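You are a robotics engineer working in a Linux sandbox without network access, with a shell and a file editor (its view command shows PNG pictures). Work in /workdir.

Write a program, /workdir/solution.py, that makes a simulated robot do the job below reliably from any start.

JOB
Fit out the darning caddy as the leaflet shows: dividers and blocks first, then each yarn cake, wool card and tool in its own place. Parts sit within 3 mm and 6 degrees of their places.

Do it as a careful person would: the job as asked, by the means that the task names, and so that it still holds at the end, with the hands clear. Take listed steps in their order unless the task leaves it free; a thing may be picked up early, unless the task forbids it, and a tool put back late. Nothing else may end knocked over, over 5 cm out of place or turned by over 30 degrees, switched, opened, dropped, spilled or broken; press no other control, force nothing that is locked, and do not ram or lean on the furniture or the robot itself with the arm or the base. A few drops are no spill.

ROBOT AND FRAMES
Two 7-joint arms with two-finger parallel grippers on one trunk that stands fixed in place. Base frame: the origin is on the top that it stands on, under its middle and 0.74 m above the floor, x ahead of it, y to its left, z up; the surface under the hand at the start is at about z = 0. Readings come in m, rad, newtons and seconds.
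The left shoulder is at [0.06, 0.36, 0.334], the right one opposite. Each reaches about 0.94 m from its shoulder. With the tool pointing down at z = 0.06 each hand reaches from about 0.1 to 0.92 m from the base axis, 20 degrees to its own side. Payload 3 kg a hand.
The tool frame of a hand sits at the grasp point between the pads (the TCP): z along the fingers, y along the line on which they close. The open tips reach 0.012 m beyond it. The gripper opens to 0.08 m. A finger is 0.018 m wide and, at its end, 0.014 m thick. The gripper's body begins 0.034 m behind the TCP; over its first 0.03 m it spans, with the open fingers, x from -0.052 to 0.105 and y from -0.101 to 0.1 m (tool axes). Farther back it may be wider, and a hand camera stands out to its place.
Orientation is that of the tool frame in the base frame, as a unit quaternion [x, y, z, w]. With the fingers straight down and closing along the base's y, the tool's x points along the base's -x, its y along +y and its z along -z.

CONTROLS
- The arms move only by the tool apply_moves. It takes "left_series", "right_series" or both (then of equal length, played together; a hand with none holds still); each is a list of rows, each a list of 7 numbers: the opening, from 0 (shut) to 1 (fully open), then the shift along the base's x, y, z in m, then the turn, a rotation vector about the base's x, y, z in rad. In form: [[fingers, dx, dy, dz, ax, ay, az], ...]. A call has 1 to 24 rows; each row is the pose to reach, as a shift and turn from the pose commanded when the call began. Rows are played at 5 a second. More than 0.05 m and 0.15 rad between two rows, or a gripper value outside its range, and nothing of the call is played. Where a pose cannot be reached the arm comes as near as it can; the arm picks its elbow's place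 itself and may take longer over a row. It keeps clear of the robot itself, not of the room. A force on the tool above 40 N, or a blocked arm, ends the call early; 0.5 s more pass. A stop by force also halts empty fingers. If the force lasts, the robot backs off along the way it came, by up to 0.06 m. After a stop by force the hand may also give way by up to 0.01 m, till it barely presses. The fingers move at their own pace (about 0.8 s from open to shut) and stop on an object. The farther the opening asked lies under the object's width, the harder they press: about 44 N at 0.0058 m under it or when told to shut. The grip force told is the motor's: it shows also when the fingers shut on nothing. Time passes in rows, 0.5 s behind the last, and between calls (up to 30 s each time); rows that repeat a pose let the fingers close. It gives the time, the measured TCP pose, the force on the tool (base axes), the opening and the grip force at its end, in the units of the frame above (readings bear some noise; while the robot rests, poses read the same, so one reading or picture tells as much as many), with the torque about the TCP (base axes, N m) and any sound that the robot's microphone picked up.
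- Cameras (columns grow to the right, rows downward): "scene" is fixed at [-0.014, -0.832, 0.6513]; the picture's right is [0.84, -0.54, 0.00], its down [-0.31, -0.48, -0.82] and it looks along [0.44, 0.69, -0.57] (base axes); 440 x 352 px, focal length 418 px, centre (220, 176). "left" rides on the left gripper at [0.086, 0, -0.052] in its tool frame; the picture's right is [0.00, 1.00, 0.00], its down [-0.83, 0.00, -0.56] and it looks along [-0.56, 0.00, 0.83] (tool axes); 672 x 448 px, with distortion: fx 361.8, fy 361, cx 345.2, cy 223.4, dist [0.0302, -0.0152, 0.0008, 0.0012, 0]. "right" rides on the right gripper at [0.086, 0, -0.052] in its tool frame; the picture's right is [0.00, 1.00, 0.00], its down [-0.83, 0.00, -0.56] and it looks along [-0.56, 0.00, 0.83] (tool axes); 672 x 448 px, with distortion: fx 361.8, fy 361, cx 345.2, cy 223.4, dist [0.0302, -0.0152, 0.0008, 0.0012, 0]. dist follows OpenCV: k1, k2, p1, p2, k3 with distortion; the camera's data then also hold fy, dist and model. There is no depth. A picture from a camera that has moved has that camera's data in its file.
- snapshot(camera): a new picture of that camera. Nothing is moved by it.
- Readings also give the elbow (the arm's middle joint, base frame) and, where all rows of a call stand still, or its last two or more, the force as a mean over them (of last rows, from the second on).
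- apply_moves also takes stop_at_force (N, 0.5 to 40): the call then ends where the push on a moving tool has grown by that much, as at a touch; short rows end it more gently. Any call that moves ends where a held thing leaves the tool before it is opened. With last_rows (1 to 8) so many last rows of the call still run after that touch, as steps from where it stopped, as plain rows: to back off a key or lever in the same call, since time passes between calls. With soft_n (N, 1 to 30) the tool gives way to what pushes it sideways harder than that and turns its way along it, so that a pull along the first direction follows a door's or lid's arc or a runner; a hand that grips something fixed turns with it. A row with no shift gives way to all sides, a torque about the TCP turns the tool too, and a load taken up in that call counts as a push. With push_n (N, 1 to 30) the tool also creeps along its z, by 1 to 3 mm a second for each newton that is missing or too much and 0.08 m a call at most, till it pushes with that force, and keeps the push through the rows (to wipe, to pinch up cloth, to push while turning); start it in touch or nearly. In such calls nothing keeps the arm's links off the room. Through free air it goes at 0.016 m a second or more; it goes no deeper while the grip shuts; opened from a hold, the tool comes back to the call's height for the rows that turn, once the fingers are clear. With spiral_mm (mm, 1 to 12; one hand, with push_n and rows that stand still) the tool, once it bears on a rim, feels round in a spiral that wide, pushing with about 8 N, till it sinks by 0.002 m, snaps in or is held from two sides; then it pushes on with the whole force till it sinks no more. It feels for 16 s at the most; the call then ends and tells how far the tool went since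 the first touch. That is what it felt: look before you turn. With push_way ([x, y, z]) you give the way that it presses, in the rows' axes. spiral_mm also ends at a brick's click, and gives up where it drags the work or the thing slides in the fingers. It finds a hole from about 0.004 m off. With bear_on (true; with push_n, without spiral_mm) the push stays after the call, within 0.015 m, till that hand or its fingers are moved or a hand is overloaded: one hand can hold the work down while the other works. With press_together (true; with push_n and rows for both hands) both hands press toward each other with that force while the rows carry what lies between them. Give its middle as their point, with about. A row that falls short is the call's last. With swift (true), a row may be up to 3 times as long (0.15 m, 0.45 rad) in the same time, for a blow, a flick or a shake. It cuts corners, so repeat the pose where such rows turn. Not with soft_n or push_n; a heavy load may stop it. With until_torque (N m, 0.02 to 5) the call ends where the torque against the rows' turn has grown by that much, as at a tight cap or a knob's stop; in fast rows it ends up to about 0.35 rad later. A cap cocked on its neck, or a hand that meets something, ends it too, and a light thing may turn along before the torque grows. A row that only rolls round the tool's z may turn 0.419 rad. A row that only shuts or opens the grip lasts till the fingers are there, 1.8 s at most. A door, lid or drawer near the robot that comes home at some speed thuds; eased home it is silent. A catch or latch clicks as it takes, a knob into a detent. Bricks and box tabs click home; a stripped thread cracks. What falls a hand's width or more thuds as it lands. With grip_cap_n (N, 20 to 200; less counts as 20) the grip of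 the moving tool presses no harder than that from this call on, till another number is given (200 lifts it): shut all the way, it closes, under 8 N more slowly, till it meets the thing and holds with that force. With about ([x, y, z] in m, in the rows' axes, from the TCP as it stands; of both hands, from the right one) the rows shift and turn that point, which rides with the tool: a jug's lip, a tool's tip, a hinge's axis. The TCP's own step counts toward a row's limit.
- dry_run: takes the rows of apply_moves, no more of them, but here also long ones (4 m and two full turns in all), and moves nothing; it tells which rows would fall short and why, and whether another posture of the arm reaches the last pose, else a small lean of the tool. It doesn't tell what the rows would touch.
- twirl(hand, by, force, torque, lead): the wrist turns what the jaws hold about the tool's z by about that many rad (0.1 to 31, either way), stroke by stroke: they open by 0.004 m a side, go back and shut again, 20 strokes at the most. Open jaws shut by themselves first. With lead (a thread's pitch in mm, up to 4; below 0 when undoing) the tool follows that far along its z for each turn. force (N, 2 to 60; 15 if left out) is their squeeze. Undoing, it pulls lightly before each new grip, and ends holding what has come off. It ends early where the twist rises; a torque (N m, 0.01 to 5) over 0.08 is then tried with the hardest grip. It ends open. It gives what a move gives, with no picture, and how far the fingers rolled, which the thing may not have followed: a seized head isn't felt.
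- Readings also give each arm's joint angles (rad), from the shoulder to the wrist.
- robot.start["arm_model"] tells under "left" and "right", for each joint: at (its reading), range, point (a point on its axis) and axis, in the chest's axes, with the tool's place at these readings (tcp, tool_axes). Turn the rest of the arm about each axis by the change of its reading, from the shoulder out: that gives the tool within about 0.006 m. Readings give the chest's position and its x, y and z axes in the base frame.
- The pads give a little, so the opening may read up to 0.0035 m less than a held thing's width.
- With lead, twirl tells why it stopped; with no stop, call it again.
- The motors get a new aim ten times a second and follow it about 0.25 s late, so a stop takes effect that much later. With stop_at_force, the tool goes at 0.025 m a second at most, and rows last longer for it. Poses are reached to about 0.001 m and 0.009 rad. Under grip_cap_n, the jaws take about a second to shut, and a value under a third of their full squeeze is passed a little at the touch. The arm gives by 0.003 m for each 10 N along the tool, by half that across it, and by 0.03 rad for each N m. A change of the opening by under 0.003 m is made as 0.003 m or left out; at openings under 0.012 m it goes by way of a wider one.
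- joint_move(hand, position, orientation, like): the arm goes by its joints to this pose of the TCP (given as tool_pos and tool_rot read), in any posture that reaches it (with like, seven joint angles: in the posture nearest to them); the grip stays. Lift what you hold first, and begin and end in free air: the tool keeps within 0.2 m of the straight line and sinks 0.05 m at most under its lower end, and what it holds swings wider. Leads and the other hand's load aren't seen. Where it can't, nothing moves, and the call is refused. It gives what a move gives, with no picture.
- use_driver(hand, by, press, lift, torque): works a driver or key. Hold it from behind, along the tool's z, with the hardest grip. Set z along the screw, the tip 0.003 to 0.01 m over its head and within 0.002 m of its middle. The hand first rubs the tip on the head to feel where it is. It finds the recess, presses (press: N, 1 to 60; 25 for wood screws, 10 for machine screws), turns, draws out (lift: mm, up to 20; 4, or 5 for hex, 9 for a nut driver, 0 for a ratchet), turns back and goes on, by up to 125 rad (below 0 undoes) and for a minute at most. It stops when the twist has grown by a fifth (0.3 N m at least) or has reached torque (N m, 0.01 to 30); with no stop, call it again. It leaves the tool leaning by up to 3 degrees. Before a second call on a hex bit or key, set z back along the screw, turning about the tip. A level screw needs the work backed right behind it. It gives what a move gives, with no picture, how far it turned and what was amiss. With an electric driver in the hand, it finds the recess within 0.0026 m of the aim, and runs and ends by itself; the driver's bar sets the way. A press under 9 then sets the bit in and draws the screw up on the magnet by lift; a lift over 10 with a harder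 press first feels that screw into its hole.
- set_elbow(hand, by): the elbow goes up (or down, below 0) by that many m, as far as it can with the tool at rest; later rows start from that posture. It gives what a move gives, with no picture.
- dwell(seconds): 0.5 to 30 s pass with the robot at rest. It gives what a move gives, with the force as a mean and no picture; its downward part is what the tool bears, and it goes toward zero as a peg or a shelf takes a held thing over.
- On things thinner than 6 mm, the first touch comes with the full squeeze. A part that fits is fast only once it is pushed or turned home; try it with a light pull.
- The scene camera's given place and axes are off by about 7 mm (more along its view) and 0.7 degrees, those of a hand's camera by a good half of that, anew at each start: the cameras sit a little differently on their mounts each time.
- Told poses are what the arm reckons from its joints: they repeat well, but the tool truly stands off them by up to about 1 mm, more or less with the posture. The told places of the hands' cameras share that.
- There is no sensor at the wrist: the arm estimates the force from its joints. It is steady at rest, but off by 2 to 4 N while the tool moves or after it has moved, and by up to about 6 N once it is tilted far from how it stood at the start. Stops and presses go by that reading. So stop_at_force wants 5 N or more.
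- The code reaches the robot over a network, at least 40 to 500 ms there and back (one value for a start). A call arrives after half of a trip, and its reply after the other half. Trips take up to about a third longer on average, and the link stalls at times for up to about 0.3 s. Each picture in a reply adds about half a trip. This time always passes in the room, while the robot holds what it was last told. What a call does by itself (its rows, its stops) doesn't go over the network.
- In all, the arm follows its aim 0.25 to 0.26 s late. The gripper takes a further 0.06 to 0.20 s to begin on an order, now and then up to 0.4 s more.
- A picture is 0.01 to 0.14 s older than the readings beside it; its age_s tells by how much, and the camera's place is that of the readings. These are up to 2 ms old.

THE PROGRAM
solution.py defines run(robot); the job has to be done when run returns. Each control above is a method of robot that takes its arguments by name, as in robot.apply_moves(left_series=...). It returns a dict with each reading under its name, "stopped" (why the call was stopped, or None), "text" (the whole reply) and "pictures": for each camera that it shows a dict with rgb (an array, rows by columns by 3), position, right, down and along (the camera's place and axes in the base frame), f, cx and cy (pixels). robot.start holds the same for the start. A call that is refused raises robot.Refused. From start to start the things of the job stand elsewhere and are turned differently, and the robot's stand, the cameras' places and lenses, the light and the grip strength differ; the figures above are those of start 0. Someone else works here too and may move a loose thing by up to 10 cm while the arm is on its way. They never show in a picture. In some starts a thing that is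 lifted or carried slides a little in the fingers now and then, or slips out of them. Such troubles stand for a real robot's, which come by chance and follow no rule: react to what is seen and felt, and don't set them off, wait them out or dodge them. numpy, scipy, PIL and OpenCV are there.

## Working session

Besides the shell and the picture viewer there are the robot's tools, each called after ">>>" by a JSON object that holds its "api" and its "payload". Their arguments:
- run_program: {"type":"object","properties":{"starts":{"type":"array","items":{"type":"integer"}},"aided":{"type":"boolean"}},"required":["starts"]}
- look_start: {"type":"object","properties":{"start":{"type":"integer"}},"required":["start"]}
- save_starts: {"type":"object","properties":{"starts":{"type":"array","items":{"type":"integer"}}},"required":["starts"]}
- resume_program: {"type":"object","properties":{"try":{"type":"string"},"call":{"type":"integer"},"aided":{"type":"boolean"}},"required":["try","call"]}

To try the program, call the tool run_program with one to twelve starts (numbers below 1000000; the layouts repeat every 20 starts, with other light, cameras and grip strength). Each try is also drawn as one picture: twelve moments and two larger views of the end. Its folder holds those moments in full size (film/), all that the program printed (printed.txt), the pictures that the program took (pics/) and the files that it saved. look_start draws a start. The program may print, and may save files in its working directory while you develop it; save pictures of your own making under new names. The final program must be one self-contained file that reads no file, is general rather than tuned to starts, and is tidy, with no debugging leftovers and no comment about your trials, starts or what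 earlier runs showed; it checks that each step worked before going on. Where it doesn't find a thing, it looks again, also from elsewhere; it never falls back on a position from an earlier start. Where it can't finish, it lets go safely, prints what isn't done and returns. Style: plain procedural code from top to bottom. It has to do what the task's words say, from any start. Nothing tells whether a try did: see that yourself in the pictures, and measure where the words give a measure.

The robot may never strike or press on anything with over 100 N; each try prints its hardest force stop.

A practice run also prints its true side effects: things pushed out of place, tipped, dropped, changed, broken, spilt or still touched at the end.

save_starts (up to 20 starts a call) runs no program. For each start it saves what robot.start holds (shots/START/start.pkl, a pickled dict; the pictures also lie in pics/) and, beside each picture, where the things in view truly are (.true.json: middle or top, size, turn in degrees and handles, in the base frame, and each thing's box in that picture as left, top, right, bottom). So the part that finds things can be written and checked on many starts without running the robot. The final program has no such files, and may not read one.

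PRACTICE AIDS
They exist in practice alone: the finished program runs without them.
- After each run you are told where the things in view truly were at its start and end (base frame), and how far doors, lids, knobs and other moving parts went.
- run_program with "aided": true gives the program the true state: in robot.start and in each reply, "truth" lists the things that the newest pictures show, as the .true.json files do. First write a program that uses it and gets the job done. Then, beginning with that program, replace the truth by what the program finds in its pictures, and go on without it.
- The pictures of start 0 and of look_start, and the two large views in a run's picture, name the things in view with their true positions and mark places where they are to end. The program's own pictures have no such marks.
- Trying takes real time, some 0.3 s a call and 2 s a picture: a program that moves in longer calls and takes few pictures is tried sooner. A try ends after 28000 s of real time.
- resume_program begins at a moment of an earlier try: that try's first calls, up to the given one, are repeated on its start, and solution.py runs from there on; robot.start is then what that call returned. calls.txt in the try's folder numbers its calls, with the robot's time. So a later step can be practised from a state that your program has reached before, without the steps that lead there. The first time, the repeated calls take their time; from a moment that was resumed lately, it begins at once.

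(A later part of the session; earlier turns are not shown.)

```bash
cd /workdir && cat src/p5_job.py
```

```text
# ---------------------------------------------------------------- choosing a grip

# The ways to take each kind: the width in the fingers, the spot on the part (x, z), the axis that they close
# along, and the cost.
GRIPS = {"long divider": [(4, 0, 42, "y", 0), (40, 0, 47, "x", 1)],
         "short divider": [(4, 0, 41, "y", 0), (4, 17, 32, "y", 0), (4, -17, 32, "y", 0), (25, 0, 47, "x", 1)],
         "block": [(54, 0, 44, "y", 0), (58, 0, 44, "x", 0)],
         "cake": [(49, 0, 44.5, "y", 0), (49, 0, 48.5, "y", 3)], "mushroom": [(19, 0, 66, "y", 0)],
         "card": [(3, 0, 64, "y", 0)], "tool": [(12, 0, 57, "y", 0)], "needle case": [(16, 0, 65, "y", 0)]}
# The same for parts that lie, but in place of the cost how far under the spot the finger tips may go.
LYING_GRIPS = {
    "long divider": [(40, 0, 43, "x", -0.5), *[(30, x, 15, "z", -0.5) for x in (-70, -45, 45, 70)]],
    "short divider": [(25, 0, 42, "x", -0.5), *[(30, x, 15, "z", -0.5) for x in (-50, -26, 26, 50)]],
    "card": [(44, 0, 54, "x", 0.8), (44, 0, 12, "x", 0.8), (62, 0, 31, "z", 0.8), (3, 0, 60, "y", 6)],
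    "block": [(54, 0, 28, "y", -4), (58, 0, 28, "x", -3), (54, 0, 14, "y", 6), (58, 0, 14, "x", 6)],
    "cake": [(49, 0, 30, "y", 22), (49, 0, 40, "y", 22), (48, 0, 24, "z", 5)],
    "mushroom": [(19, 0, 62, "y", 12), (19, 0, 72, "y", 12), (50, 0, 8, "y", 22),
                 (50, 0, 8, "y+", 22), (50, 0, 8, "y-", 22)],
    "tool": [(12, 0, 54, "y", 3.5)], "needle case": [(16, 0, 62, "y", 5.5)]}
CLOSING = {"x": (0, 0, 90), "y": (0, 0, 0), "z": (90, 0, 0), "y+": (0, 0, 22), "y-": (0, 0, -22)}
DROPS = (0, 4, 8, 12, 14)      # how far over its place a part may be let go once it is in
NEARLY_UPRIGHT = pose((0, 0, 4), (0, -15, 0))


def steadied(name):
    """The pose for which a grip is chosen: upright if the part nearly is, a round one with its y level."""
    frame = WORLD[name]
    if tilt_of(name) < 6 or carrier_of(name):
        pivot = (10 if carrier_of(name) else 2 * shape_of(name)["half"][2] - 5) * UP
        return pose(carry(frame, pivot) - pivot) @ spun(bearing(frame[:3, 0]))
    if KIND[name] in ROUND:
        return frame @ spun(bearing(frame[2, :2]))
    return frame


def spin_between(frame, other):
    """The turn about its own z that brings a pose nearest to another."""
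    relative = inverse(frame) @ other
    return np.degrees(np.arctan2(relative[1, 0] - relative[0, 1], relative[0, 0] + relative[1, 1]))


def off_floor(tool, width, depth):
    """A tool pose, drawn up till its finger tips are clear of the floor and at most so deep under where it was."""
    upward = unit(UP - tool[2, 1] * tool[:3, 1])
    tips = carry(tool, lattice((-9, 9), (-width / 2 - 18, width / 2 + 18), [12]))
    needs = [0, *((tool[:3, 3] - tips) @ upward - depth), *((floor_under(tips) + 2.5 - tips[:, 2]) / upward[2])]
    return pose(max(needs) * upward) @ tool


def grips_of(name, start):
    """Tool poses in the frame of a part, each with the width that the fingers meet and its cost."""
    kind, grips = "block" if "block" in name else KIND[name], []
    if not is_lying(start):
        turns = np.arange(0, 360, 7.5 if kind in ROUND else 180)
        for (width, x, z, axis, cost), turn, pitch in itertools.product(GRIPS[kind], turns, range(-40, 41, 10)):
            grip = pose((x, 0, z), CLOSING[axis]) @ tool_pose((0, 0, 0), turn, pitch)
            grips.append((grip, width, cost + abs(pitch) / 20))
    if start[2, 2] < 0.9:
        for (width, x, z, axis, depth), turn, pitch in itertools.product(LYING_GRIPS[kind], (0, 180), range(0, 360, 5)):
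            tool = start @ pose((x, 0, z), CLOSING[axis]) @ tool_pose((0, 0, 0), turn, pitch)
            if tool[2, 2] < -0.5:
                cost = 1.3 + tool[2, 2] + 4 * abs(tool[2, 1]) * (kind in ROUND)
                grips.append((inverse(start) @ off_floor(tool, width, depth), width, cost))
                if kind in FLAT and tool[2, 3] > BOARD_TOP + 10:
                    grips.append((inverse(start) @ off_floor(tool, width, depth + 5), width, 1 + tool[2, 2]))
    return [option for option in grips if (start @ option[0])[2, 2] < -0.5]


def place_of(name):
    """A part's pose as the leaflet has it. A short divider goes a little way along with the long one's notch."""
    holder, place = SEAT[name]
    if KIND[name] == "short divider" and "long divider" in PLACED:
        slack = carry(inverse(WORLD["caddy"]) @ WORLD["long divider"], (place[1, 3], 0, 0)) - place[:3, 3]
        place = pose(np.clip(slack, -0.6, 0.6) * (0.5, 0.5, 0)) @ place
    return WORLD[holder] @ place


def seat_of(name, frame=None):
    """A part's place, in that turn about its axis which looks the same and is nearest to its pose."""
    seat = place_of(name)
    spin = spin_between(seat, WORLD[name] if frame is None else frame)
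    if KIND[name] in ROUND:
        return seat @ spun(spin)
    return seat @ spun(180 * (abs(spin) > 90 and KIND[name] != "drilled block"))


def spins_of(name):
    kind = KIND[name]
    return np.arange(0, 360, 7.5) if kind in ROUND else [0] if kind == "drilled block" else [0, 180]


def room_at(name, points):
    return distances(points + 10 * UP, [solid for other in WORLD if other not in (name, "board")
                                        for solid in solids_of(other)])


def free_spots(name):
    """Points on the open board for a part, well apart from each other, the best first."""
    if "board" not in WORLD:
        return []
    points = carry(WORLD["board"], lattice(range(-90, 136, 15), range(-390, 391, 15), [0])) * (1, 1, 0)
    handy = np.all([length((points - shoulder)[:, :2]) > 250 for shoulder in SHOULDERS.values()], axis=0)
    points, spots = points[handy] + BOARD_TOP * UP, []
    room = room_at(name, points)
    for index in np.argsort(length(points - middle_of(name)) - 6 * np.minimum(room, 120)):
        if room[index] > 50 and all(length(points[index] - other) > 65 for other in [middle_of(name), *spots]):
            spots.append(points[index])
    return spots[:12]


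def finger_room(tool, width, spares, cloud):
    """The cost of having open fingers round a part there, and the opening that suits."""
    for cost, spare in enumerate(spares):
        opening = float(np.clip(width + spare, 12.5, FULL_OPENING))
        gap = hand_gap(tool, opening, cloud, 8)
        if gap > 1.2:
            return 0.5 * cost + (8 - gap) / 8, opening
    return np.inf, None


def effort(side, tool, cloud):
    """The cost of bringing a hand to a pose; endless if the arm cannot, or if its wrist has no room."""
    load = strain(side, tool)
    if load > 1.1 or not wrist_is_clear(side, tool, cloud):
        return np.inf
    crossing = max(0, -OUTWARD[side] * tool[1, 3]) / 250
    cramp = max(0, 160 - wrist_of(side, tool)[0]) / 20
    return max(1.5 * load, 9 * load - 4.5) + crossing + cramp + abs(polar(side, tool)[3]) / 400


def alike(first, second):
    change = inverse(first) @ second
    return length(turn_of(change)) < 12 and length(change[:3, 3]) < 50


def takings(side, name, start, grips):
    """The ways in which a hand can take a part in a pose."""
    cloud = world_cloud([name])
    own = carry(start, shape_of(name)["cloud"])
    for grip, width, grip_cost in grips:
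        cost = effort(side, start @ grip, cloud)
        if cost < np.inf and hand_gap(start @ grip, width + 7, own) > 0.3:
            room_cost, opening = finger_room(start @ grip, width, (24, 14, 7, 3)[:3 + (KIND[name] == "cake")], cloud)
            misses = sum((miss["name"], miss["side"]) == (name, side) and alike(miss["grip"], grip) for miss in MISSES)
            if room_cost < np.inf:
                yield {"name": name, "side": side, "start": start, "grip": grip, "width": width, "opening": opening,
                       "cost": cost + room_cost + grip_cost + misses}


def ending(side, tool, width, drops, cloud):
    """What it costs a hand to let go in a pose, how far above it that has to be, and the opening."""
    load = effort(side, tool, cloud)
    for drop in drops if load < np.inf else []:
        cost, release = finger_room(raised(tool, drop), width, (14, 8, 4), cloud)
        if cost < np.inf:
            return load + cost + drop / 4, drop, release
    return np.inf, None, None


def plans_for(name, goals, final):
    """All ways to take a part and let it go at one of the goals (pose and cost), the best first."""
    cloud, start = world_cloud([name]), steadied(name)
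    options = [taking for side in HANDS for taking in takings(side, name, start, grips_of(name, start))]
    plans, endings = [], {}
    for taking, (goal, goal_cost) in itertools.product(options, goals):
        tool = goal @ taking["grip"]
        key = (taking["side"], *np.round(tool.ravel(), 2))
        if key not in endings:
            endings[key] = ending(taking["side"], tool, taking["width"], DROPS if final else (0,), cloud)
        cost, drop, release = endings[key]
        plans.append({**taking, "cost": taking["cost"] + cost + goal_cost, "goal": goal, "drop": drop,
                      "release": release, "final": final, "caddy": WORLD["caddy"]})
    return sorted((plan for plan in plans if plan["cost"] < np.inf), key=lambda plan: plan["cost"])


def seated_goals(name):
    keeps_turn = KIND[name] in IN_STANDS and "divider" not in name
    return [(seat_of(name) @ spun(spin), keeps_turn * (spin != 0)) for spin in spins_of(name)]


def standing_goals(name, spots):
    """A round part that lies may be let go a little short of upright: it rights itself."""
    stances = [(np.eye(4), 0), (NEARLY_UPRIGHT, 1)][:1 + (KIND[name] in ROUND and is_lying(WORLD[name]))]
    return [(pose(spot) @ spun(spin) @ stance, 0.05 * rank + cost)
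            for stance, cost in stances for rank, spot in enumerate(spots) for spin in range(0, 360, 30)]


def lying_goals(name):
    """Poses on the open board from which a hand can seat a slim part, or stand up any other.

    A flat part that is held by its foot may be let go with the foot still raised: it drops flat.
    """
    cloud, spots, goals = world_cloud([name]), free_spots(name), []
    ends = seated_goals(name) if KIND[name] in SLIM else standing_goals(name, spots[:2])
    on_edge = "block" in name or KIND[name] == "card" and abs(WORLD[name][2, 0]) > 0.7
    rests = resting(name, fallen_tilts(name)[:1 + on_edge], [0], [0])
    for lying in [rest @ spun(spin) for rest in rests for spin in (0, 180)[KIND[name] in ROUND:]]:
        grips = [option for spot in spots[:1] for option in grips_of(name, pose(spot) @ lying)]
        useful = {side: [(grip, width, cost) for grip, width, cost in grips
                         if any(ending(side, end @ grip, width, (0, 8), cloud)[0] < 6 for end, _ in ends)]
                  for side in HANDS}
        for spot, yaw in itertools.product(spots, range(0, 360, 30)):
            goal = pose(spot) @ spun(yaw) @ lying
            costs = [taking["cost"] for side in HANDS for taking in takings(side, name, goal, useful[side])]
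            if costs and part_gap(name, raised(goal, 10)) > 8:
                goals.append((goal, min(costs) + 3 / len(costs)))
    goals = sorted(goals, key=lambda goal: goal[1])[:60]
    top = 2 * shape_of(name)["half"][2] * UP
    return goals + [(turned(goal, 35 * np.cross(UP, goal[:3, 2]), carry(goal, top)), cost + 2)
                    for goal, cost in goals if KIND[name] in FLAT]


def rounds_of_plans(name):
    """First the plans that seat a part, then those that stand it up on the board, then those that lay it handier.

    Only the parts that hardly stand alone go straight from lying to their places.
    """
    if KIND[name] in IN_STANDS or not is_lying(WORLD[name]):
        yield plans_for(name, seated_goals(name), True)
    if KIND[name] not in SLIM:
        yield plans_for(name, standing_goals(name, free_spots(name)), False)
    if tilt_of(name) > 25:
        yield plans_for(name, lying_goals(name), False)


def without_flaw(robot, plans):
    """Ask the robot about the first plan; if it falls short, leave out all plans with the same flaw."""
    side, take, leave = plans[0]["side"], *(plans[0][end] @ plans[0]["grip"] for end in ("start", "goal"))
    stops = [HANDS[side]["aim"], raised(take, 110), take, raised(take, 110), raised(leave, 110), leave]
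    way = [from_polar(side, row) for first, last in zip(stops, stops[1:])
           for row in np.linspace(polar(side, first), polar(side, last), 5)[1:]]
    make_way(robot, side, way)
    for end, tool, count in (("start", take, 12), ("goal", leave, 20)):
        if not reachable(robot, side, way[:count]):
            return [plan for plan in plans if plan["side"] != side or not alike(plan[end] @ plan["grip"], tool)]
    return plans


def choose_plan(robot, name):
    """The best plan that the robot itself finds within its reach, if need be with its arms unwound."""
    for options in filter(None, rounds_of_plans(name)):
        for unwind in (any(is_wound(side) for side in HANDS), True):
            if unwind:
                park_both(robot)
            plans = options
            while plans:
                plan, plans = plans[0], without_flaw(robot, plans)
                if plans and plans[0] is plan:
                    return plan
    raise RuntimeError(f"neither hand can take the {name} as it lies")


# ---------------------------------------------------------------- taking a part

def still_there(view, name):
    """Measure a loose part, and its stand, afresh in a close view; tells whether it is where it was thought to be."""
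    known, stand, kind = dict(WORLD), carrier_of(name), KIND[name]
    if not stand or polish([view], stand, (3, 3, 1.2, 0.1, 0.1, 1.5)) > 1.5 * SURE:
        frames, play = [WORLD[name]], (2, 2, 1, 2, 2, 4) if tilt_of(name) > 3 else (2, 2, 0.2, 0.2, 0.2, 3)
        if stand and kind in FLAT:
            frames += [steadied(name) @ turned(np.eye(4), (lean, 0, 0), 5 * UP) for lean in (-4, 0, 4)]
            play = (0.7, 1.5, 0.2, 2.5, 0.2, 0.3)
        elif stand:
            play = (1, 1, 0.2, 1, 1, 3)
        least = SURE if kind == "card" else 0.55 * CERTAIN[kind]
        if best_of([view], name, frames, play) > least and length(WORLD[name][:3, 3] - known[name][:3, 3]) < 10:
            return True
    WORLD.update(known)
    return False


def approach(robot, name, plan):
    """Look at a part from just above it; gives the hand's pose for taking it, or None if there is no room."""
    side, planned = plan["side"], plan["start"] @ plan["grip"]
    HANDS[side]["fingers"] = max(plan["opening"], 30)
    travel(robot, side, raised(planned, 50))
    set_fingers(robot, side, plan["opening"])
    view = take_view(robot, side)
    if not still_there(view, name):
        raise RuntimeError(f"the {name} is not where it was")
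    follow_changes([view], [other for other in SEAT if KIND[other] not in IN_STANDS])
    moved = steadied(name) @ spun(spin_between(steadied(name), plan["start"]) * (KIND[name] in ROUND)) @ plan["grip"]
    target = pose(moved[:3, 3], turn_of(moved @ inverse(planned)) * UP) @ pose(-planned[:3, 3]) @ planned
< truncated lines 286-295 >
..., -4.5), 0.7, stop_at_force=5)
    set_fingers(robot, side, 0, grip_cap_n=30)
    if not plan["width"] - 3.5 < hand["opening"] < plan["width"] + 4 or hand["opening"] < 1:
        raise RuntimeError(f"the fingers did not close on the {name}")
    hand.update(holds=name, width=plan["width"], grasp=inverse(plan["grip"]), plan=plan)
    WORLD[name] = hand["tool"] @ hand["grasp"]
    glide(robot, side, raised(hand["aim"], 30), 5)


# ---------------------------------------------------------------- putting a part in its place

IN_HAND_PLAY = (2.5, 0.8, 2.5, 1, 3, 0.5)
SLIDING_PLAYS = (IN_HAND_PLAY, (3, 0.8, 7, 2, 4, 0.5), (7, 0.8, 7, 1, 5, 0.5), (4, 0.8, 5, 2, 12, 0.5))
SWINGING_PLAY = (6, 0.8, 6, 1, 7, 0.5)
TRACKING_PLAY = (0.8, 0.4, 0.8, 0.6, 1.5, 0.3)
SEATED_PLAY = (1.5, 1.5, 1.5, 2.5, 2.5, 0.7)
# How well the foot of each kind is lined up before it goes down.
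FINE = {"long divider": 0.6, "short divider": 0.6, "slotted block": 0.8, "drilled block": 0.8, "cake": 0.8,
        "mushroom": 0.8, "card": 0.6, "tool": 0.45, "needle case": 0.45}
# How far a part may seem to sit aside, too high and askew. Only cakes and the mushroom have room to stand off;
# all else is right once it is down in its place.
LEEWAY = {**dict.fromkeys(FINE, (4.5, 2.8, 8)), **dict.fromkeys(SLIM, (6, 4.5, 10)),
          "cake": (2.1, 2.8, 5), "mushroom": (2.1, 2.8, 5)}


def foot_offsets(name):
    """For the corners of a part's foot: how far they are from their places, in the axes of the place."""
    half = shape_of(name)["half"] * (0.3 if KIND[name] in ROUND else 1)
    corners = lattice((-half[0], half[0]), (-half[1], half[1]), [0])
    return carry(inverse(seat_of(name)) @ WORLD[name], corners) - corners


def doubt(views, name):
    """How unsure the foot of a part would remain after fitting it to these views."""
    knowledge = np.eye(6) / 9
    for view in views:
        seen = seen_edges(view, name)
        if seen:
            levers = leverage(seen, WORLD[name]) * seen["weight"][:, None]
            knowledge += levers.T @ levers / 6
    return np.sqrt(np.diag(inverse(knowledge))[:5] @ (1, 1, 0.3, 0.3, 0.3))


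def post_watcher(robot, view, name):
    """Bring the free hand to where its camera best adds to the view of the hand that holds a part."""
    holder, side = HANDS[view["side"]], OTHER[view["side"]]
    hand, cloud = HANDS[side], world_cloud()
    point = (WORLD[name][:3, 3] + seat_of(name)[:3, 3]) / 2 + 5 * UP
    hands = hand_solids(holder["tool"], holder["opening"], 1.5)
    options = []
    for tool in [hand["aim"], *viewpoints(side, point, 290, (-25, -10)), *viewpoints(side, point, 350, (-25,))]:
        if strain(side, tool) < 0.6 and arms_gap(side, tool) > 35 and is_free(side, tool, cloud):
            planned = {**view, "side": side, "told": tool @ hand["mount"], "error": np.eye(4),
                       "hands": hands + hand_solids(tool, FULL_OPENING, 1.5, "fingers")}
            cost = doubt([view, planned], name) + 0.1 * doubt([planned], "caddy") + 0.03 * effort(side, tool, cloud)
            options.append((cost * (0.92 if tool is hand["aim"] else 1), tool))
    for _, tool in sorted(options, key=lambda option: option[0])[:10]:
        if tool is hand["aim"] and hand["fingers"] == FULL_OPENING:
            return
        hand["fingers"] = FULL_OPENING
        way = route(side, tool)
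        if min(arms_gap(side, step) for step in way) > 20 and reachable(robot, side, way):
            play(robot, side, way)
            return rest(robot)


def sees_caddy(robot, view, name):
    """Measure the caddy afresh in the view of the hand that holds a part, else in one of the free hand."""
    play = (2, 2, 0.3, 0.05, 0.05, 1)
    if track([view], "caddy", play) > 1.8 * SURE:
        return True
    post_watcher(robot, view, name)
    return track([take_view(robot, OTHER[view["side"]])], "caddy", play) > 1.8 * SURE


def settle(views, name, plays, swings=()):
    """Fit a part within the first of the plays; within another one, or swung round, if that suits much better."""
    frame, results = WORLD[name], []
    for play, swing in [*itertools.product(plays, [0]), *itertools.product([SWINGING_PLAY], swings)]:
        if swing and max(score for score, _ in results) > 0.75 * CERTAIN[KIND[name]]:
            break
        WORLD[name] = frame
        nudge(name, frame_of(name), (0, 0, 0, 0, swing, 0))
        score = [refine(views, name, play) for _ in range(1 + bool(swing))][-1]
        results.append((score - 0.08 * bool(results), WORLD[name]))
    WORLD[name] = max(results, key=lambda result: result[0])[1]


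def measure(robot, side, name, *plays):
    """Fit a part and the things that take it to new views of both hands; gives the part's support."""
    views = [take_view(robot, side), take_view(robot, OTHER[side])]
    if in_view(views[1:], "caddy"):
        known = dict(WORLD)
        polish(views[1:], "caddy", (2, 2, 1, 0.1, 0.1, 0.3))
        blame_view(views[1], "caddy", known)
    settle(views, name, plays, (-40, -20, 20, 40))
    plays = {"caddy": (1.5, 1.5, 0.8, 0.15, 0.15, 0.7), name: plays[0]}
    if SEAT[name][0] != "caddy":
        plays[SEAT[name][0]] = (0.5, 0.5, 0.2, 0.2, 0.2, 0.7)
    elif KIND[name] == "short divider":
        plays["long divider"] = (0.3, 0.3, 0.2, 0.5, 0.5, 0.2)
    fit(views, plays, exact=(side,))
    if HANDS[side]["holds"]:
        HANDS[side]["grasp"] = inverse(HANDS[side]["tool"]) @ WORLD[name]
    return support(views, name)


def rim_height(name, narrow=2.6):
    """How far above its place a part comes to the narrow part of its way in."""
    seat = seat_of(name)
    narrow = max(narrow, part_gap(name, raised(seat, 8)) + 0.6)
    return next(height for height in range(60, 7, -1) if part_gap(name, raised(seat, height)) < narrow) - 2


def line_up(robot, side, name, height):
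    """Hold a part right over its place, at a height; tells whether it is near enough to go on."""
    for _ in range(4):
        shift_hand(robot, side, raised(seat_of(name), height) @ inverse(WORLD[name]))
        if measure(robot, side, name, TRACKING_PLAY, *SLIDING_PLAYS[:2]) < 0.4 * SURE:
            raise RuntimeError(f"the {name} is not to be seen in the fingers")
        offsets = foot_offsets(name)
        if not alike(raised(seat_of(name), height), WORLD[name]):
            return False
        if np.abs(offsets[:, :2]).max() < FINE[KIND[name]] and np.ptp(offsets[:, 2]) < 1.5:
            break
    return np.abs(offsets[:, :2]).max() < 2.5


def wiggle(robot, side, name, size):
    """Feel round in growing circles, with the push that the hand has."""
    aim, foot = HANDS[side]["aim"], WORLD[name][:3, 3]
    twist = 0 if KIND[name] in ROUND else np.degrees(0.7 * size / shape_of(name)["half"][0])
    play(robot, side, [pose(size * share * heading(67 * step))
                       @ turned(aim, twist * share * np.sin(0.45 * step) * UP, foot)
                       for step, share in enumerate([*np.linspace(0.4, 1, 19), 0.5, 0, 0])])


def lower(robot, side, name, height, step, **options):
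    glide(robot, side, raised(HANDS[side]["aim"], height - foot_offsets(name)[:, 2].mean()), step, **options)


def enter(robot, side, name, rim):
    """Lower a part that is lined up past the rim of its place; tells whether it was seen to go in."""
    lower(robot, side, name, rim - 3, 0.8)
    for size in (0, 1.0, 1.6):
        if size:
            wiggle(robot, side, name, size)
        rest(robot, 0.5)
        measure(robot, side, name, TRACKING_PLAY, IN_HAND_PLAY)
        if foot_offsets(name)[:, 2].max() < rim - 1.2:
            return True
    return False


def sink(robot, side, name, height):
    """Lower a part that has gone in to a height over its place; tells whether it got there."""
    for size in (0, 1.0, 1.6):
        if size:
            glide(robot, side, raised(HANDS[side]["aim"], -2), 1)
            wiggle(robot, side, name, size)
            rest(robot, 0.5)
            measure(robot, side, name, TRACKING_PLAY, IN_HAND_PLAY)
        lower(robot, side, name, height, 2, stop_at_force=8)
        if foot_offsets(name)[:, 2].mean() < height + 4.5:
            return True
    return False


def insert(robot, name, plan):
    side, hand = plan["side"], HANDS[plan["side"]]
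    goal, rim = seat_of(name, WORLD["caddy"] @ inverse(plan["caddy"]) @ plan["goal"]), rim_height(name)
    hover = max(rim + 22, rim_height(name, 7) + 8)
    view = look_from(robot, side, raised(goal, rim + 65) @ inverse(hand["grasp"]))
    if not sees_caddy(robot, view, name) or length((goal - place_of(name))[:3, 3]) > 8:
        raise RuntimeError("the caddy is not where it was")
    glide(robot, side, raised(seat_of(name), hover) @ inverse(hand["grasp"]), 10)
    post_watcher(robot, take_view(robot, side), name)
    for _ in range(3):
        if measure(robot, side, name, *SLIDING_PLAYS) < 0.5 * SURE:
            raise RuntimeError(f"the {name} is not to be seen in the fingers")
        tool, cloud = seat_of(name) @ inverse(hand["grasp"]), world_cloud([name])
        cramped = hand_gap(raised(tool, plan["drop"] + 3), hand["width"], cloud) < 0.6
        if cramped or not alike(tool, plan["goal"] @ plan["grip"]):
            cost, plan["drop"], plan["release"] = ending(side, tool, hand["width"], DROPS, cloud)
            if cost == np.inf:
                put_back(robot, name)
                raise RuntimeError(f"the hand has no room to put the {name} in as it holds it")
        glide(robot, side, raised(tool, rim + 10), 3)
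        if (line_up(robot, side, name, rim + 3) and enter(robot, side, name, rim)
                and sink(robot, side, name, plan["drop"])):
            return
        lower(robot, side, name, hover, 3)
        rest(robot)
    raise RuntimeError(f"the {name} does not go into its place")


def set_down(robot, name, goal):
    """Lower a held part onto a pose till it touches. The hand makes up for a slip only if it has room for that."""
    side = holder_of(name)
    hand, tool = HANDS[side], goal @ HANDS[side]["plan"]["grip"]
    travel(robot, side, raised(tool, 50))
    rest(robot)
    settle([take_view(robot, side)], name, SLIDING_PLAYS)
    hand["grasp"] = inverse(hand["tool"]) @ WORLD[name]
    if ending(side, goal @ inverse(hand["grasp"]), hand["width"], (0, 4), world_cloud([name]))[0] < np.inf:
        tool = goal @ inverse(hand["grasp"])
    glide(robot, side, raised(tool, 35), 4)
    glide(robot, side, raised(tool, -4), 1.5, stop_at_force=6)


def let_go(robot, side, opening):
    hand = HANDS[side]
    hand["holds"] = None
    set_fingers(robot, side, opening)
    glide(robot, side, raised(hand["aim"], 25), 5)
    glide(robot, side, raised(hand["aim"], 30), 15)
    rest(robot)


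def tick_off(name):
    """Count a part as done if it has been found sitting as it should."""
    error, middle = inverse(seat_of(name)) @ WORLD[name], shape_of(name)["middle"]
    offset = carry(error, middle) - middle
    if np.all(np.less((length(offset[:2]), offset[2], length(turn_of(error))), LEEWAY[KIND[name]])):
        WORLD[name] = place_of(name) if KIND[name] in SLIM else WORLD[name] @ inverse(seat_of(name)) @ place_of(name)
        PLACED.append(name)


def check_place(robot, side, name):
    """Look at a part that has been let go in its place."""
    WORLD[name] = place_of(name)
    if measure(robot, side, name, SEATED_PLAY, (2, 2, 7, 4, 4, 2)) < 0.6 * SURE:
        raise RuntimeError(f"the {name} is not to be seen in its place")
    tick_off(name)


# ---------------------------------------------------------------- the job

def move_part(robot, name):
    """Take a part, unless it is held already, and bring it to its place or stand it up on the board."""
    if not holder_of(name):
        MISSES.append(choose_plan(robot, name))
        target = approach(robot, name, MISSES[-1])
        if target is None:
            return
        take(robot, name, MISSES[-1], target)
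    plan = HANDS[holder_of(name)]["plan"]
    if plan["final"]:
        insert(robot, name, plan)
    else:
        set_down(robot, name, plan["goal"])
    let_go(robot, plan["side"], plan["release"])
    if plan["final"]:
        check_place(robot, plan["side"], name)
    elif not confirm(robot, name):
        raise RuntimeError(f"the {name} is not to be seen where it was put down")


def back_off(robot):
    """Lift both hands clear of whatever they are near; empty fingers that are shut open a little first."""
    for side, hand in HANDS.items():
        if not hand["holds"] and hand["fingers"] == 0:
            set_fingers(robot, side, max(hand["opening"] + 6, 12.5))
        if hand["aim"][2, 3] < 170:
            glide(robot, side, raised(hand["aim"], 55), 6)


def put_back(robot, name):
    """Return a held part to where it was taken from."""
    plan = HANDS[holder_of(name)]["plan"]
    set_down(robot, name, plan["start"])
    let_go(robot, plan["side"], plan["opening"])


def empty_hands(robot):
    back_off(robot)
    for hand in HANDS.values():
        if hand["holds"]:
            put_back(robot, hand["holds"])


def fit_part(robot, name):
    """Work on one part until it has been seen in its place; tells whether that came about."""
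    trouble = name not in WORLD
    for attempt in range(10):
        try:
            if trouble:
                back_off(robot)
                if holder_of(name) and attempt % 3 == 0:
                    put_back(robot, name)
                if not look_again(robot, name):
                    raise RuntimeError(f"the {name} is not to be found")
                if not holder_of(name):
                    tick_off(name)
            trouble = False
            if name not in PLACED:
                move_part(robot, name)
        except (RuntimeError, robot.Refused) as error:
            print(f"Trouble with the {name}: {error}.")
            trouble = True
        if name in PLACED:
            return True
    empty_hands(robot)
    return False


def fit_all(robot):
    """Dividers and blocks go in one by one; any later part that cannot be fitted gets another turn at the end."""
    if all(fit_part(robot, step[0]) for step in FITTINGS):
        for name, *_ in CONTENTS * 2:
            if name not in PLACED:
                fit_part(robot, name)


def run(robot):
    for state in (WORLD, PLACED, MISSES):
        state.clear()
    HANDS.update({side: {"holds": None, "fix": np.eye(4), "gains": np.ones(3)} for side in OTHER})
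    note(robot.start)
    for side, hand in HANDS.items():
        hand.update(aim=hand["tool"], fingers=FULL_OPENING,
                    mount=inverse(hand["tool"]) @ told_camera(robot.start["pictures"][side]))
    try:
        survey(robot)
        fit_all(robot)
        park_both(robot)
    except (RuntimeError, robot.Refused) as error:
        print(f"Stopped: {error}.")
    missing = [name for name in SEAT if name not in PLACED]
    print(f"Not done: {', '.join(missing)}." if missing else "All parts are in their places.")
```

```bash
cd /workdir && grep -n "" runs/048_start188/trace.txt | awk -F: '$1>0' | sed -n '/blue card/,$p' | grep -n -i -E "blue|touch|stop|plan" | cut -c1-260 | tail -60; cat src/dev.py
```

```text
1:23:[70 145s]   find blue card True [472.9 -250.6 12.9 yaw -89.8 tilt 2.2] 0.91 v 0 6
8:30:[72 145s] PLAN long divider [376.4 359.9 13.0 yaw -90.1 tilt 0.7] left cost 2.2 open 64.0 rel 54.0 drop 0 final True grip [0.0, 0.0, 47.0] pitch 10 take [317.0, -0.0, 60.0, 45.0, 0.0, 10.0] leave [413.0, -45.0, 64.0, 90.0, 0.0, 10.0]
27:49:[123 224s] PLAN left short divider [302.4 360.4 12.2 yaw 90.1 tilt 0.3] left cost 3.0 open 49.0 rel 39.0 drop 0 final True grip [0.0, 0.0, 47.0] pitch 30 take [242.0, 0.0, 59.0, 45.0, 0.0, 30.0] leave [393.0, -41.0, 64.0, -4.0, 0.0, 30.0]
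44:66:[165 287s] PLAN right short divider [340.0 360.5 12.3 yaw 90.0 tilt 0.6] left cost 2.5 open 49.0 rel 39.0 drop 0 final True grip [0.0, 0.0, 47.0] pitch 20 take [280.0, 0.0, 59.0, 45.0, -0.0, 20.0] leave [435.0, -47.0, 64.0, 2.0, 0.0, 20.0]
60:82:[203 344s] PLAN slotted block [525.6 136.1 9.0 yaw 81.9 tilt 0.1] left cost 1.4 open 80.0 rel 72.0 drop 0 final True grip [0.0, 0.0, 44.0] pitch 0 take [517.0, -26.0, 53.0, 63.0, 0.0, 0.0] leave [349.0, -41.0, 61.0, -4.0, 0.0, -0.0]
76:98:[242 401s] PLAN drilled block [506.7 27.1 9.0 yaw -53.1 tilt 0.1] left cost 0.9 open 80.0 rel 72.0 drop 0 final True grip [0.0, 0.0, 44.0] pitch 0 take [557.0, -37.0, 53.0, -61.0, -0.0, 0.0] leave [437.0, -53.0, 61.0, 8.0, 0.0, -0.0]
92:114:[281 486s] PLAN teal cake [555.5 353.3 9.1 yaw 2.7 tilt 0.0] left cost 0.9 open 73.0 rel 63.0 drop 0 final True grip [0.0, 0.0, 44.5] pitch 0 take [496.0, -1.0, 54.0, 3.0, 0.0, -0.0] leave [437.0, -42.0, 62.0, 74.0, 0.0, -0.0]
108:130:[317 568s] PLAN red cake [504.6 273.2 9.1 yaw 129.9 tilt 0.0] left cost 1.5 open 73.0 rel 57.0 drop 0 final True grip [0.0, 0.0, 44.5] pitch 0 take [453.0, -11.0, 54.0, -2.0, -0.0, 0.0] leave [479.0, -47.0, 62.0, 57.0, 0.0, -0.0]
120:142:[345 614s]   reply apply_moves stopped in row 10 (left hand): the force on the tool changed by as much as was asked; the commanded pose now lies on the row's line, as far along as the tool got
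125:147:[355 654s] PLAN yellow cake [461.8 403.2 9.1 yaw 92.9 tilt 0.1] left cost 1.5 open 73.0 rel 57.0 drop 0 final True grip [0.0, 0.0, 44.5] pitch 0 take [404.0, 6.0, 54.0, -3.0, -0.0, -0.0] leave [399.0, -35.0, 62.0, -60.0, 0.0, 0.0]
141:163:[391 703s] PLAN mushroom [450.5 -411.2 25.8 yaw 89.1 tilt 100.5] right cost 2.0 open 43.0 rel 33.0 drop 0 final False grip [4.6, 0.0, 71.1] pitch 55 take [410.0, -17.0, 17.0, -117.0, -0.0, 46.0] leave [343.0, 6.0, 80.0, 69.0, 0.0, -55.0]
146:168:[407 774s]   reply apply_moves stopped in row 3 (right hand): the force on the tool changed by as much as was asked; the commanded pose now lies on the row's line, as far along as the tool got
149:171:[428 815s] PLAN mushroom [399.6 -323.8 9.0 yaw 2.3 tilt 0.0] right cost 1.0 open 43.0 rel 33.0 drop 0 final True grip [0.0, 0.0, 66.0] pitch 10 take [341.0, 6.0, 75.0, -26.0, 0.0, 10.0] leave [504.0, 59.0, 83.0, 71.0, 0.0, 10.0]
167:189:[468 878s] PLAN green card [473.0 -183.9 12.9 yaw 89.8 tilt 2.3] right cost 0.6 open 27.0 rel 17.0 drop 0 final True grip [0.0, 0.0, 64.0] pitch 0 take [449.0, 23.0, 77.0, 22.0, 0.0, 0.0] leave [564.0, 60.0, 105.0, -15.0, 0.0, 0.0]
183:205:[506 939s] PLAN pink card [471.9 -118.8 12.0 yaw -89.1 tilt 1.6] right cost 4.3 open 27.0 rel 17.0 drop 12 final True grip [0.0, 0.0, 64.0] pitch 0 take [477.0, 30.0, 76.0, 16.0, 0.0, 0.0] leave [554.0, 62.0, 105.0, -17.0, 0.0, 0.0]
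199:221:[544 992s] PART blue card
200:222:[546 992s] PLAN blue card [472.6 -251.1 12.2 yaw -89.8 tilt 2.3] right cost 4.4 open 27.0 rel 17.0 drop 12 final True grip [0.0, 0.0, 64.0] pitch 0 take [426.0, 15.0, 76.0, 30.0, 0.0, 0.0] leave [546.0, 64.0, 106.0, -19.0, 0.0, 0.0]
201:223:[549 1000s]   still blue card True [474.7 -251.0 12.6 yaw -90.9 tilt 5.6] v153 s=0.72
216:238:[576 1039s] PRINT Trouble with the blue card: neither hand can take the blue card as it lies.
217:239:[606 1098s]   find blue card True [304.6 133.4 13.1 yaw -88.9 tilt 1.1] 0.70 v 164 8
218:240:[621 1132s]   find blue card True [301.6 130.6 41.1 yaw 90.2 tilt 5.9] 0.81 v 172 3
219:241:[621 1132s] NOTE confirm blue card True [305.0, 131.0, 72.0] tilt 6 
220:242:[621 1132s] NOTE again blue card True [305.0, 131.0, 72.0] tilt 6 
221:243:[621 1132s] DONE blue card cpu 331
223:245:[623 1132s] PLAN latch hook [344.4 -193.3 13.3 yaw 0.2 tilt 1.9] left cost 0.8 open 36.0 rel 26.0 drop 0 final True grip [0.0, 0.0, 57.0] pitch 0 take [622.0, -63.0, 70.0, -4.0, 0.0, 0.0] leave [440.0, -55.0, 92.0, -12.0, 0.0, -0.0]
244:266:[664 1245s] PLAN crochet hook [345.3 -104.3 14.5 yaw -1.0 tilt 0.8] right cost 0.6 open 36.0 rel 26.0 drop 0 final True grip [0.0, 0.0, 57.0] pitch 0 take [383.0, 42.0, 72.0, 17.0, -0.0, 0.0] leave [457.0, 57.0, 92.0, 2.0, 0.0, 0.0]
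258:280:[700 1302s]   reply apply_moves stopped in row 12 (right hand): the force on the tool changed by as much as was asked; the commanded pose now lies on the row's line, as far along as the tool got
263:285:[710 1326s] PLAN loom pick [342.7 -237.0 14.8 yaw 0.0 tilt 0.4] left cost 1.4 open 36.0 rel 26.0 drop 0 final True grip [0.0, 0.0, 57.0] pitch 0 take [660.0, -65.0, 72.0, -70.0, 0.0, 0.0] leave [456.0, -53.0, 92.0, -82.0, 0.0, -0.0]
284:306:[761 1417s] PLAN needle case [345.3 -148.4 16.0 yaw -0.4 tilt 0.7] right cost 1.3 open 40.0 rel 30.0 drop 0 final True grip [0.0, 0.0, 65.0] pitch 0 take [355.0, 37.0, 81.0, -37.0, 0.0, 0.0] leave [473.0, 54.0, 100.0, -54.0, -0.0, 0.0]


# ================= development wrapper
import pickle as _pk, time as _time, traceback as _tb, os as _os
_T = {"t": 0, "n": 0, "f": open("trace.txt", "w"), "views": [], "last": None, "v": 0}
def _log(*a):
    print(f"[{_T['n']} {_T['t']:.0f}s]", *a, file=_T["f"], flush=True)
def _show(T): return f"[{T[0,3]:.1f} {T[1,3]:.1f} {T[2,3]:.1f} yaw {bearing(T[:3,0]):.1f} tilt {angle_between(T[:3,2],UP):.1f}]"
def _r(a, n=1): return np.round(np.asarray(a, float), n).tolist()
class _Robot:
    def __init__(s, r): s._r = r; s.start = r.start; s.Refused = r.Refused
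    def __getattr__(s, k):
        f = getattr(s._r, k)
        def g(**kw):
            r = f(**kw); _T["n"] += 1
            if "t" in r: _T["t"] = r["t"]
            ex = " | ".join(l for l in r["text"].split("\n") if not l.startswith(("left_", "right_", "chest", "head pan", "t:", "left joints", "right joints")) and "so far" not in l)
            if k != "snapshot" and ex.strip() and (k != "dry_run" or "fall short" in ex): _log("  reply", k, ex[:260])
            if "truth" in r: _T["truth"] = r["truth"]
            return r
        return g
def _wrap(name, before=None, after=None):
    f = globals()[name]
    def g(*a, **k):
        if before: before(*a, **k)
        r = f(*a, **k)
        if after: after(r, *a, **k)
        return r
    globals()[name] = g
def _state():
    return dict(MISSES=list(MISSES), WORLD=dict(WORLD), HANDS={s: {k: v for k, v in h.items() if k != "view"} for s, h in HANDS.items()}, PLACED=list(PLACED))
_take_view = take_view
def take_view(robot, side):
    v = _take_view(robot, side); v["id"] = _T["v"]; _T["v"] += 1; v["call"] = _T["n"]; _T["views"].append(v)
    _T["views"] = _T["views"][-(22 if _T["v"] < 23 else 3):]
    _pk.dump({**{k: v[k] for k in ("side", "lens", "told", "hands", "id", "call")}, "jpg": cv2.imencode(".jpg", v["rgb"].round().astype(np.uint8), [1, 98, cv2.IMWRITE_JPEG_SAMPLING_FACTOR, cv2.IMWRITE_JPEG_SAMPLING_FACTOR_444])[1], "before": _state()}, _T["vf"])
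    return v
def _mark(tag, ids=None):
    vs = [v for v in _T["views"] if ids is None or v["id"] in ids]
    _pk.dump({"tag": tag, "ids": ids, "errors": {v["id"]: v["error"] for v in vs}, "call": _T["n"], **_state()}, _T["vf"]); _T["vf"].flush()
_T["vf"] = open("views.pkl", "wb")
def _a_measure(r, robot, side, name, *a, **k):
    o = foot_offsets(name); h = HANDS[side]; ids = [_T["v"] - 2, _T["v"] - 1]
    _log(f"  meas v{ids[0]} s={r:.2f} dx={o[:,0].mean():.2f} dy={_r(o[[0,3],1],2)} z={_r(o[[0,3],2])} tilt={tilt_of(name):.1f} F={_r(h['force'])} lag={_r(h['tool'][:3,3]-h['aim'][:3,3])} op={h['opening']:.1f} cad={_r(WORLD['caddy'][:3,3])},{bearing(WORLD['caddy'][:3,0]):.2f}" + (f" gr={_r(inverse(h['grasp'])[:3,3])}" if h["holds"] else ""))
    _mark("measure " + name, ids)
_wrap("measure", after=_a_measure)
_wrap("choose_plan", after=lambda p, robot, name: _log("PLAN", name, _show(WORLD[name]), p["side"], f"cost {p['cost']:.1f} open {p['opening']} rel {p['release']} drop {p['drop']} final {p['final']} grip {_r(p['grip'][:3,3])} pitch {angle_between(p['grip'][:3,2],-UP):.0f} take {_r(polar(p['side'], steadied(name) @ p['grip']),0)} leave {_r(polar(p['side'], p['goal'] @ p['grip']),0)}"))
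_wrap("find", after=lambda r, views, name, *a, **k: _log("  find", name, bool(r), _show(WORLD[name]) if r else "", f"{support(views, name):.2f}" if r else "", "v", views[0].get("id") if views else None, len(views)))
_wrap("still_there", after=lambda r, view, name: (_log("  still", name, r, _show(WORLD[name]), f"v{view['id']} s={support([view], name):.2f}"), _mark("still " + name, [view["id"]])))
_wrap("survey", after=lambda r, robot: (_mark("survey"), _log("fix", [_r([*h["fix"][:3, 3], *turn_of(h["fix"])], 2) for h in HANDS.values()], _show(WORLD["caddy"]))))
_wrap("take", after=lambda r, robot, name, plan, target: _log("  took op", HANDS[plan["side"]]["opening"]))
_wrap("wiggle", before=lambda robot, side, name, size: _log("  wiggle", size))
_wrap("sink", after=lambda r, robot, side, name, height: _log("  sunk", r, height, _r(foot_offsets(name)[:, 2].mean()), "F", _r(HANDS[side]["force"])))
_wrap("rim_height", after=lambda r, name, *a: _log("  rim", r))
_wrap("post_watcher", after=lambda r, robot, view, name: _log("  watcher", _r(HANDS[OTHER[view["side"]]]["tool"][:3, 3], 0), _r(polar(OTHER[view["side"]], HANDS[OTHER[view["side"]]]["tool"])[3:], 0)))
_wrap("fit_part", before=lambda robot, name: (_pk.dump(_state(), open(f"state_{_T['n']}.pkl", "wb")), _log("PART", name)), after=lambda r, robot, name: _log("DONE" if r else "FAILED", name, f"cpu {_time.process_time():.0f}"))
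_settle = settle
def settle(views, name, plays, *a):
    f = WORLD[name]; _settle(views, name, plays, *a); d = inverse(f) @ WORLD[name]
    if plays == SLIDING_PLAYS: _log(f"  grasp v{views[0]['id']} s={support(views, name):.2f} moved {_r(d[:3,3])} {_r(turn_of(d))}")
    if len(views) == 1: _mark("grasp " + name, [views[0]["id"]])
_print = print
def print(*a, **k):
    if "file" not in k:
        _log("PRINT", *a)
        if str(a[0]).startswith("Trouble"):
            key = a[0].split(":")[0]; _T[key] = _T.get(key, 0) + 1
            if _T[key] >= _T.get("limit", 4): raise KeyError("too many troubles")
    _print(*a, **k)
_run = run
def run(robot):
    try:
        _run(_Robot(robot))
    except Exception:
        _log(_tb.format_exc()); _print(_tb.format_exc()[-300:])
    _mark("end"); _log("END cpu", round(_time.process_time()), "MB", __import__("resource").getrusage(0).ru_maxrss // 1024)

def _truth_near(name):
    ts = [t for t in _T.get("truth", []) if isinstance(t, dict) and KIND[name].split()[-1] in t["name"].replace("hook", "tool").replace("pick", "tool")]
    if not ts or name not in WORLD: return ""
    t = min(ts, key=lambda t: length(1000 * np.array(t["centre"]) - middle_of(name)))
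    return f"truth d={_r(1000 * np.array(t['centre']) - middle_of(name), 0)} tilt {t['tilt']}"
def _note(tag): return lambda r, robot, name: (_log("NOTE", tag, name, r, _r(middle_of(name), 0) if r else "", f"tilt {tilt_of(name):.0f}" if r else "", _T.get("truth_near", lambda n: "")(name)), _pk.dump(_state(), open(f"state_{_T['n']}.pkl", "wb")))
_wrap("look_again", after=_note("again")); _wrap("confirm", after=_note("confirm"))
_wrap("park_both", before=lambda robot: _log("NOTE both", [_r(h["joints"][:3]) for h in HANDS.values()]) if WORLD else 0, after=lambda r, robot: _log("  joints", [_r(h["joints"][:3]) for h in HANDS.values()]))
_wrap("approach", after=lambda r, robot, name, plan: r is None and _log("NOTE no room"))
_wrap("find_caddy", after=lambda r, views: _log("  find caddy", bool(r), _show(WORLD["caddy"]) if r else "", f"{r:.2f}", "v"))
_polish = polish
def polish(views, name, play):
    r = _polish(views, name, play)
    if name == "caddy" and play[2] == 0.3: _log(f"  caddy check {r:.2f}")
    return r
_wrap("set_fingers", after=lambda r, robot, side, opening, **k: opening == 0 and _log("  shut", round(HANDS[side]["opening"], 1), _r(HANDS[side]["force"])))
```

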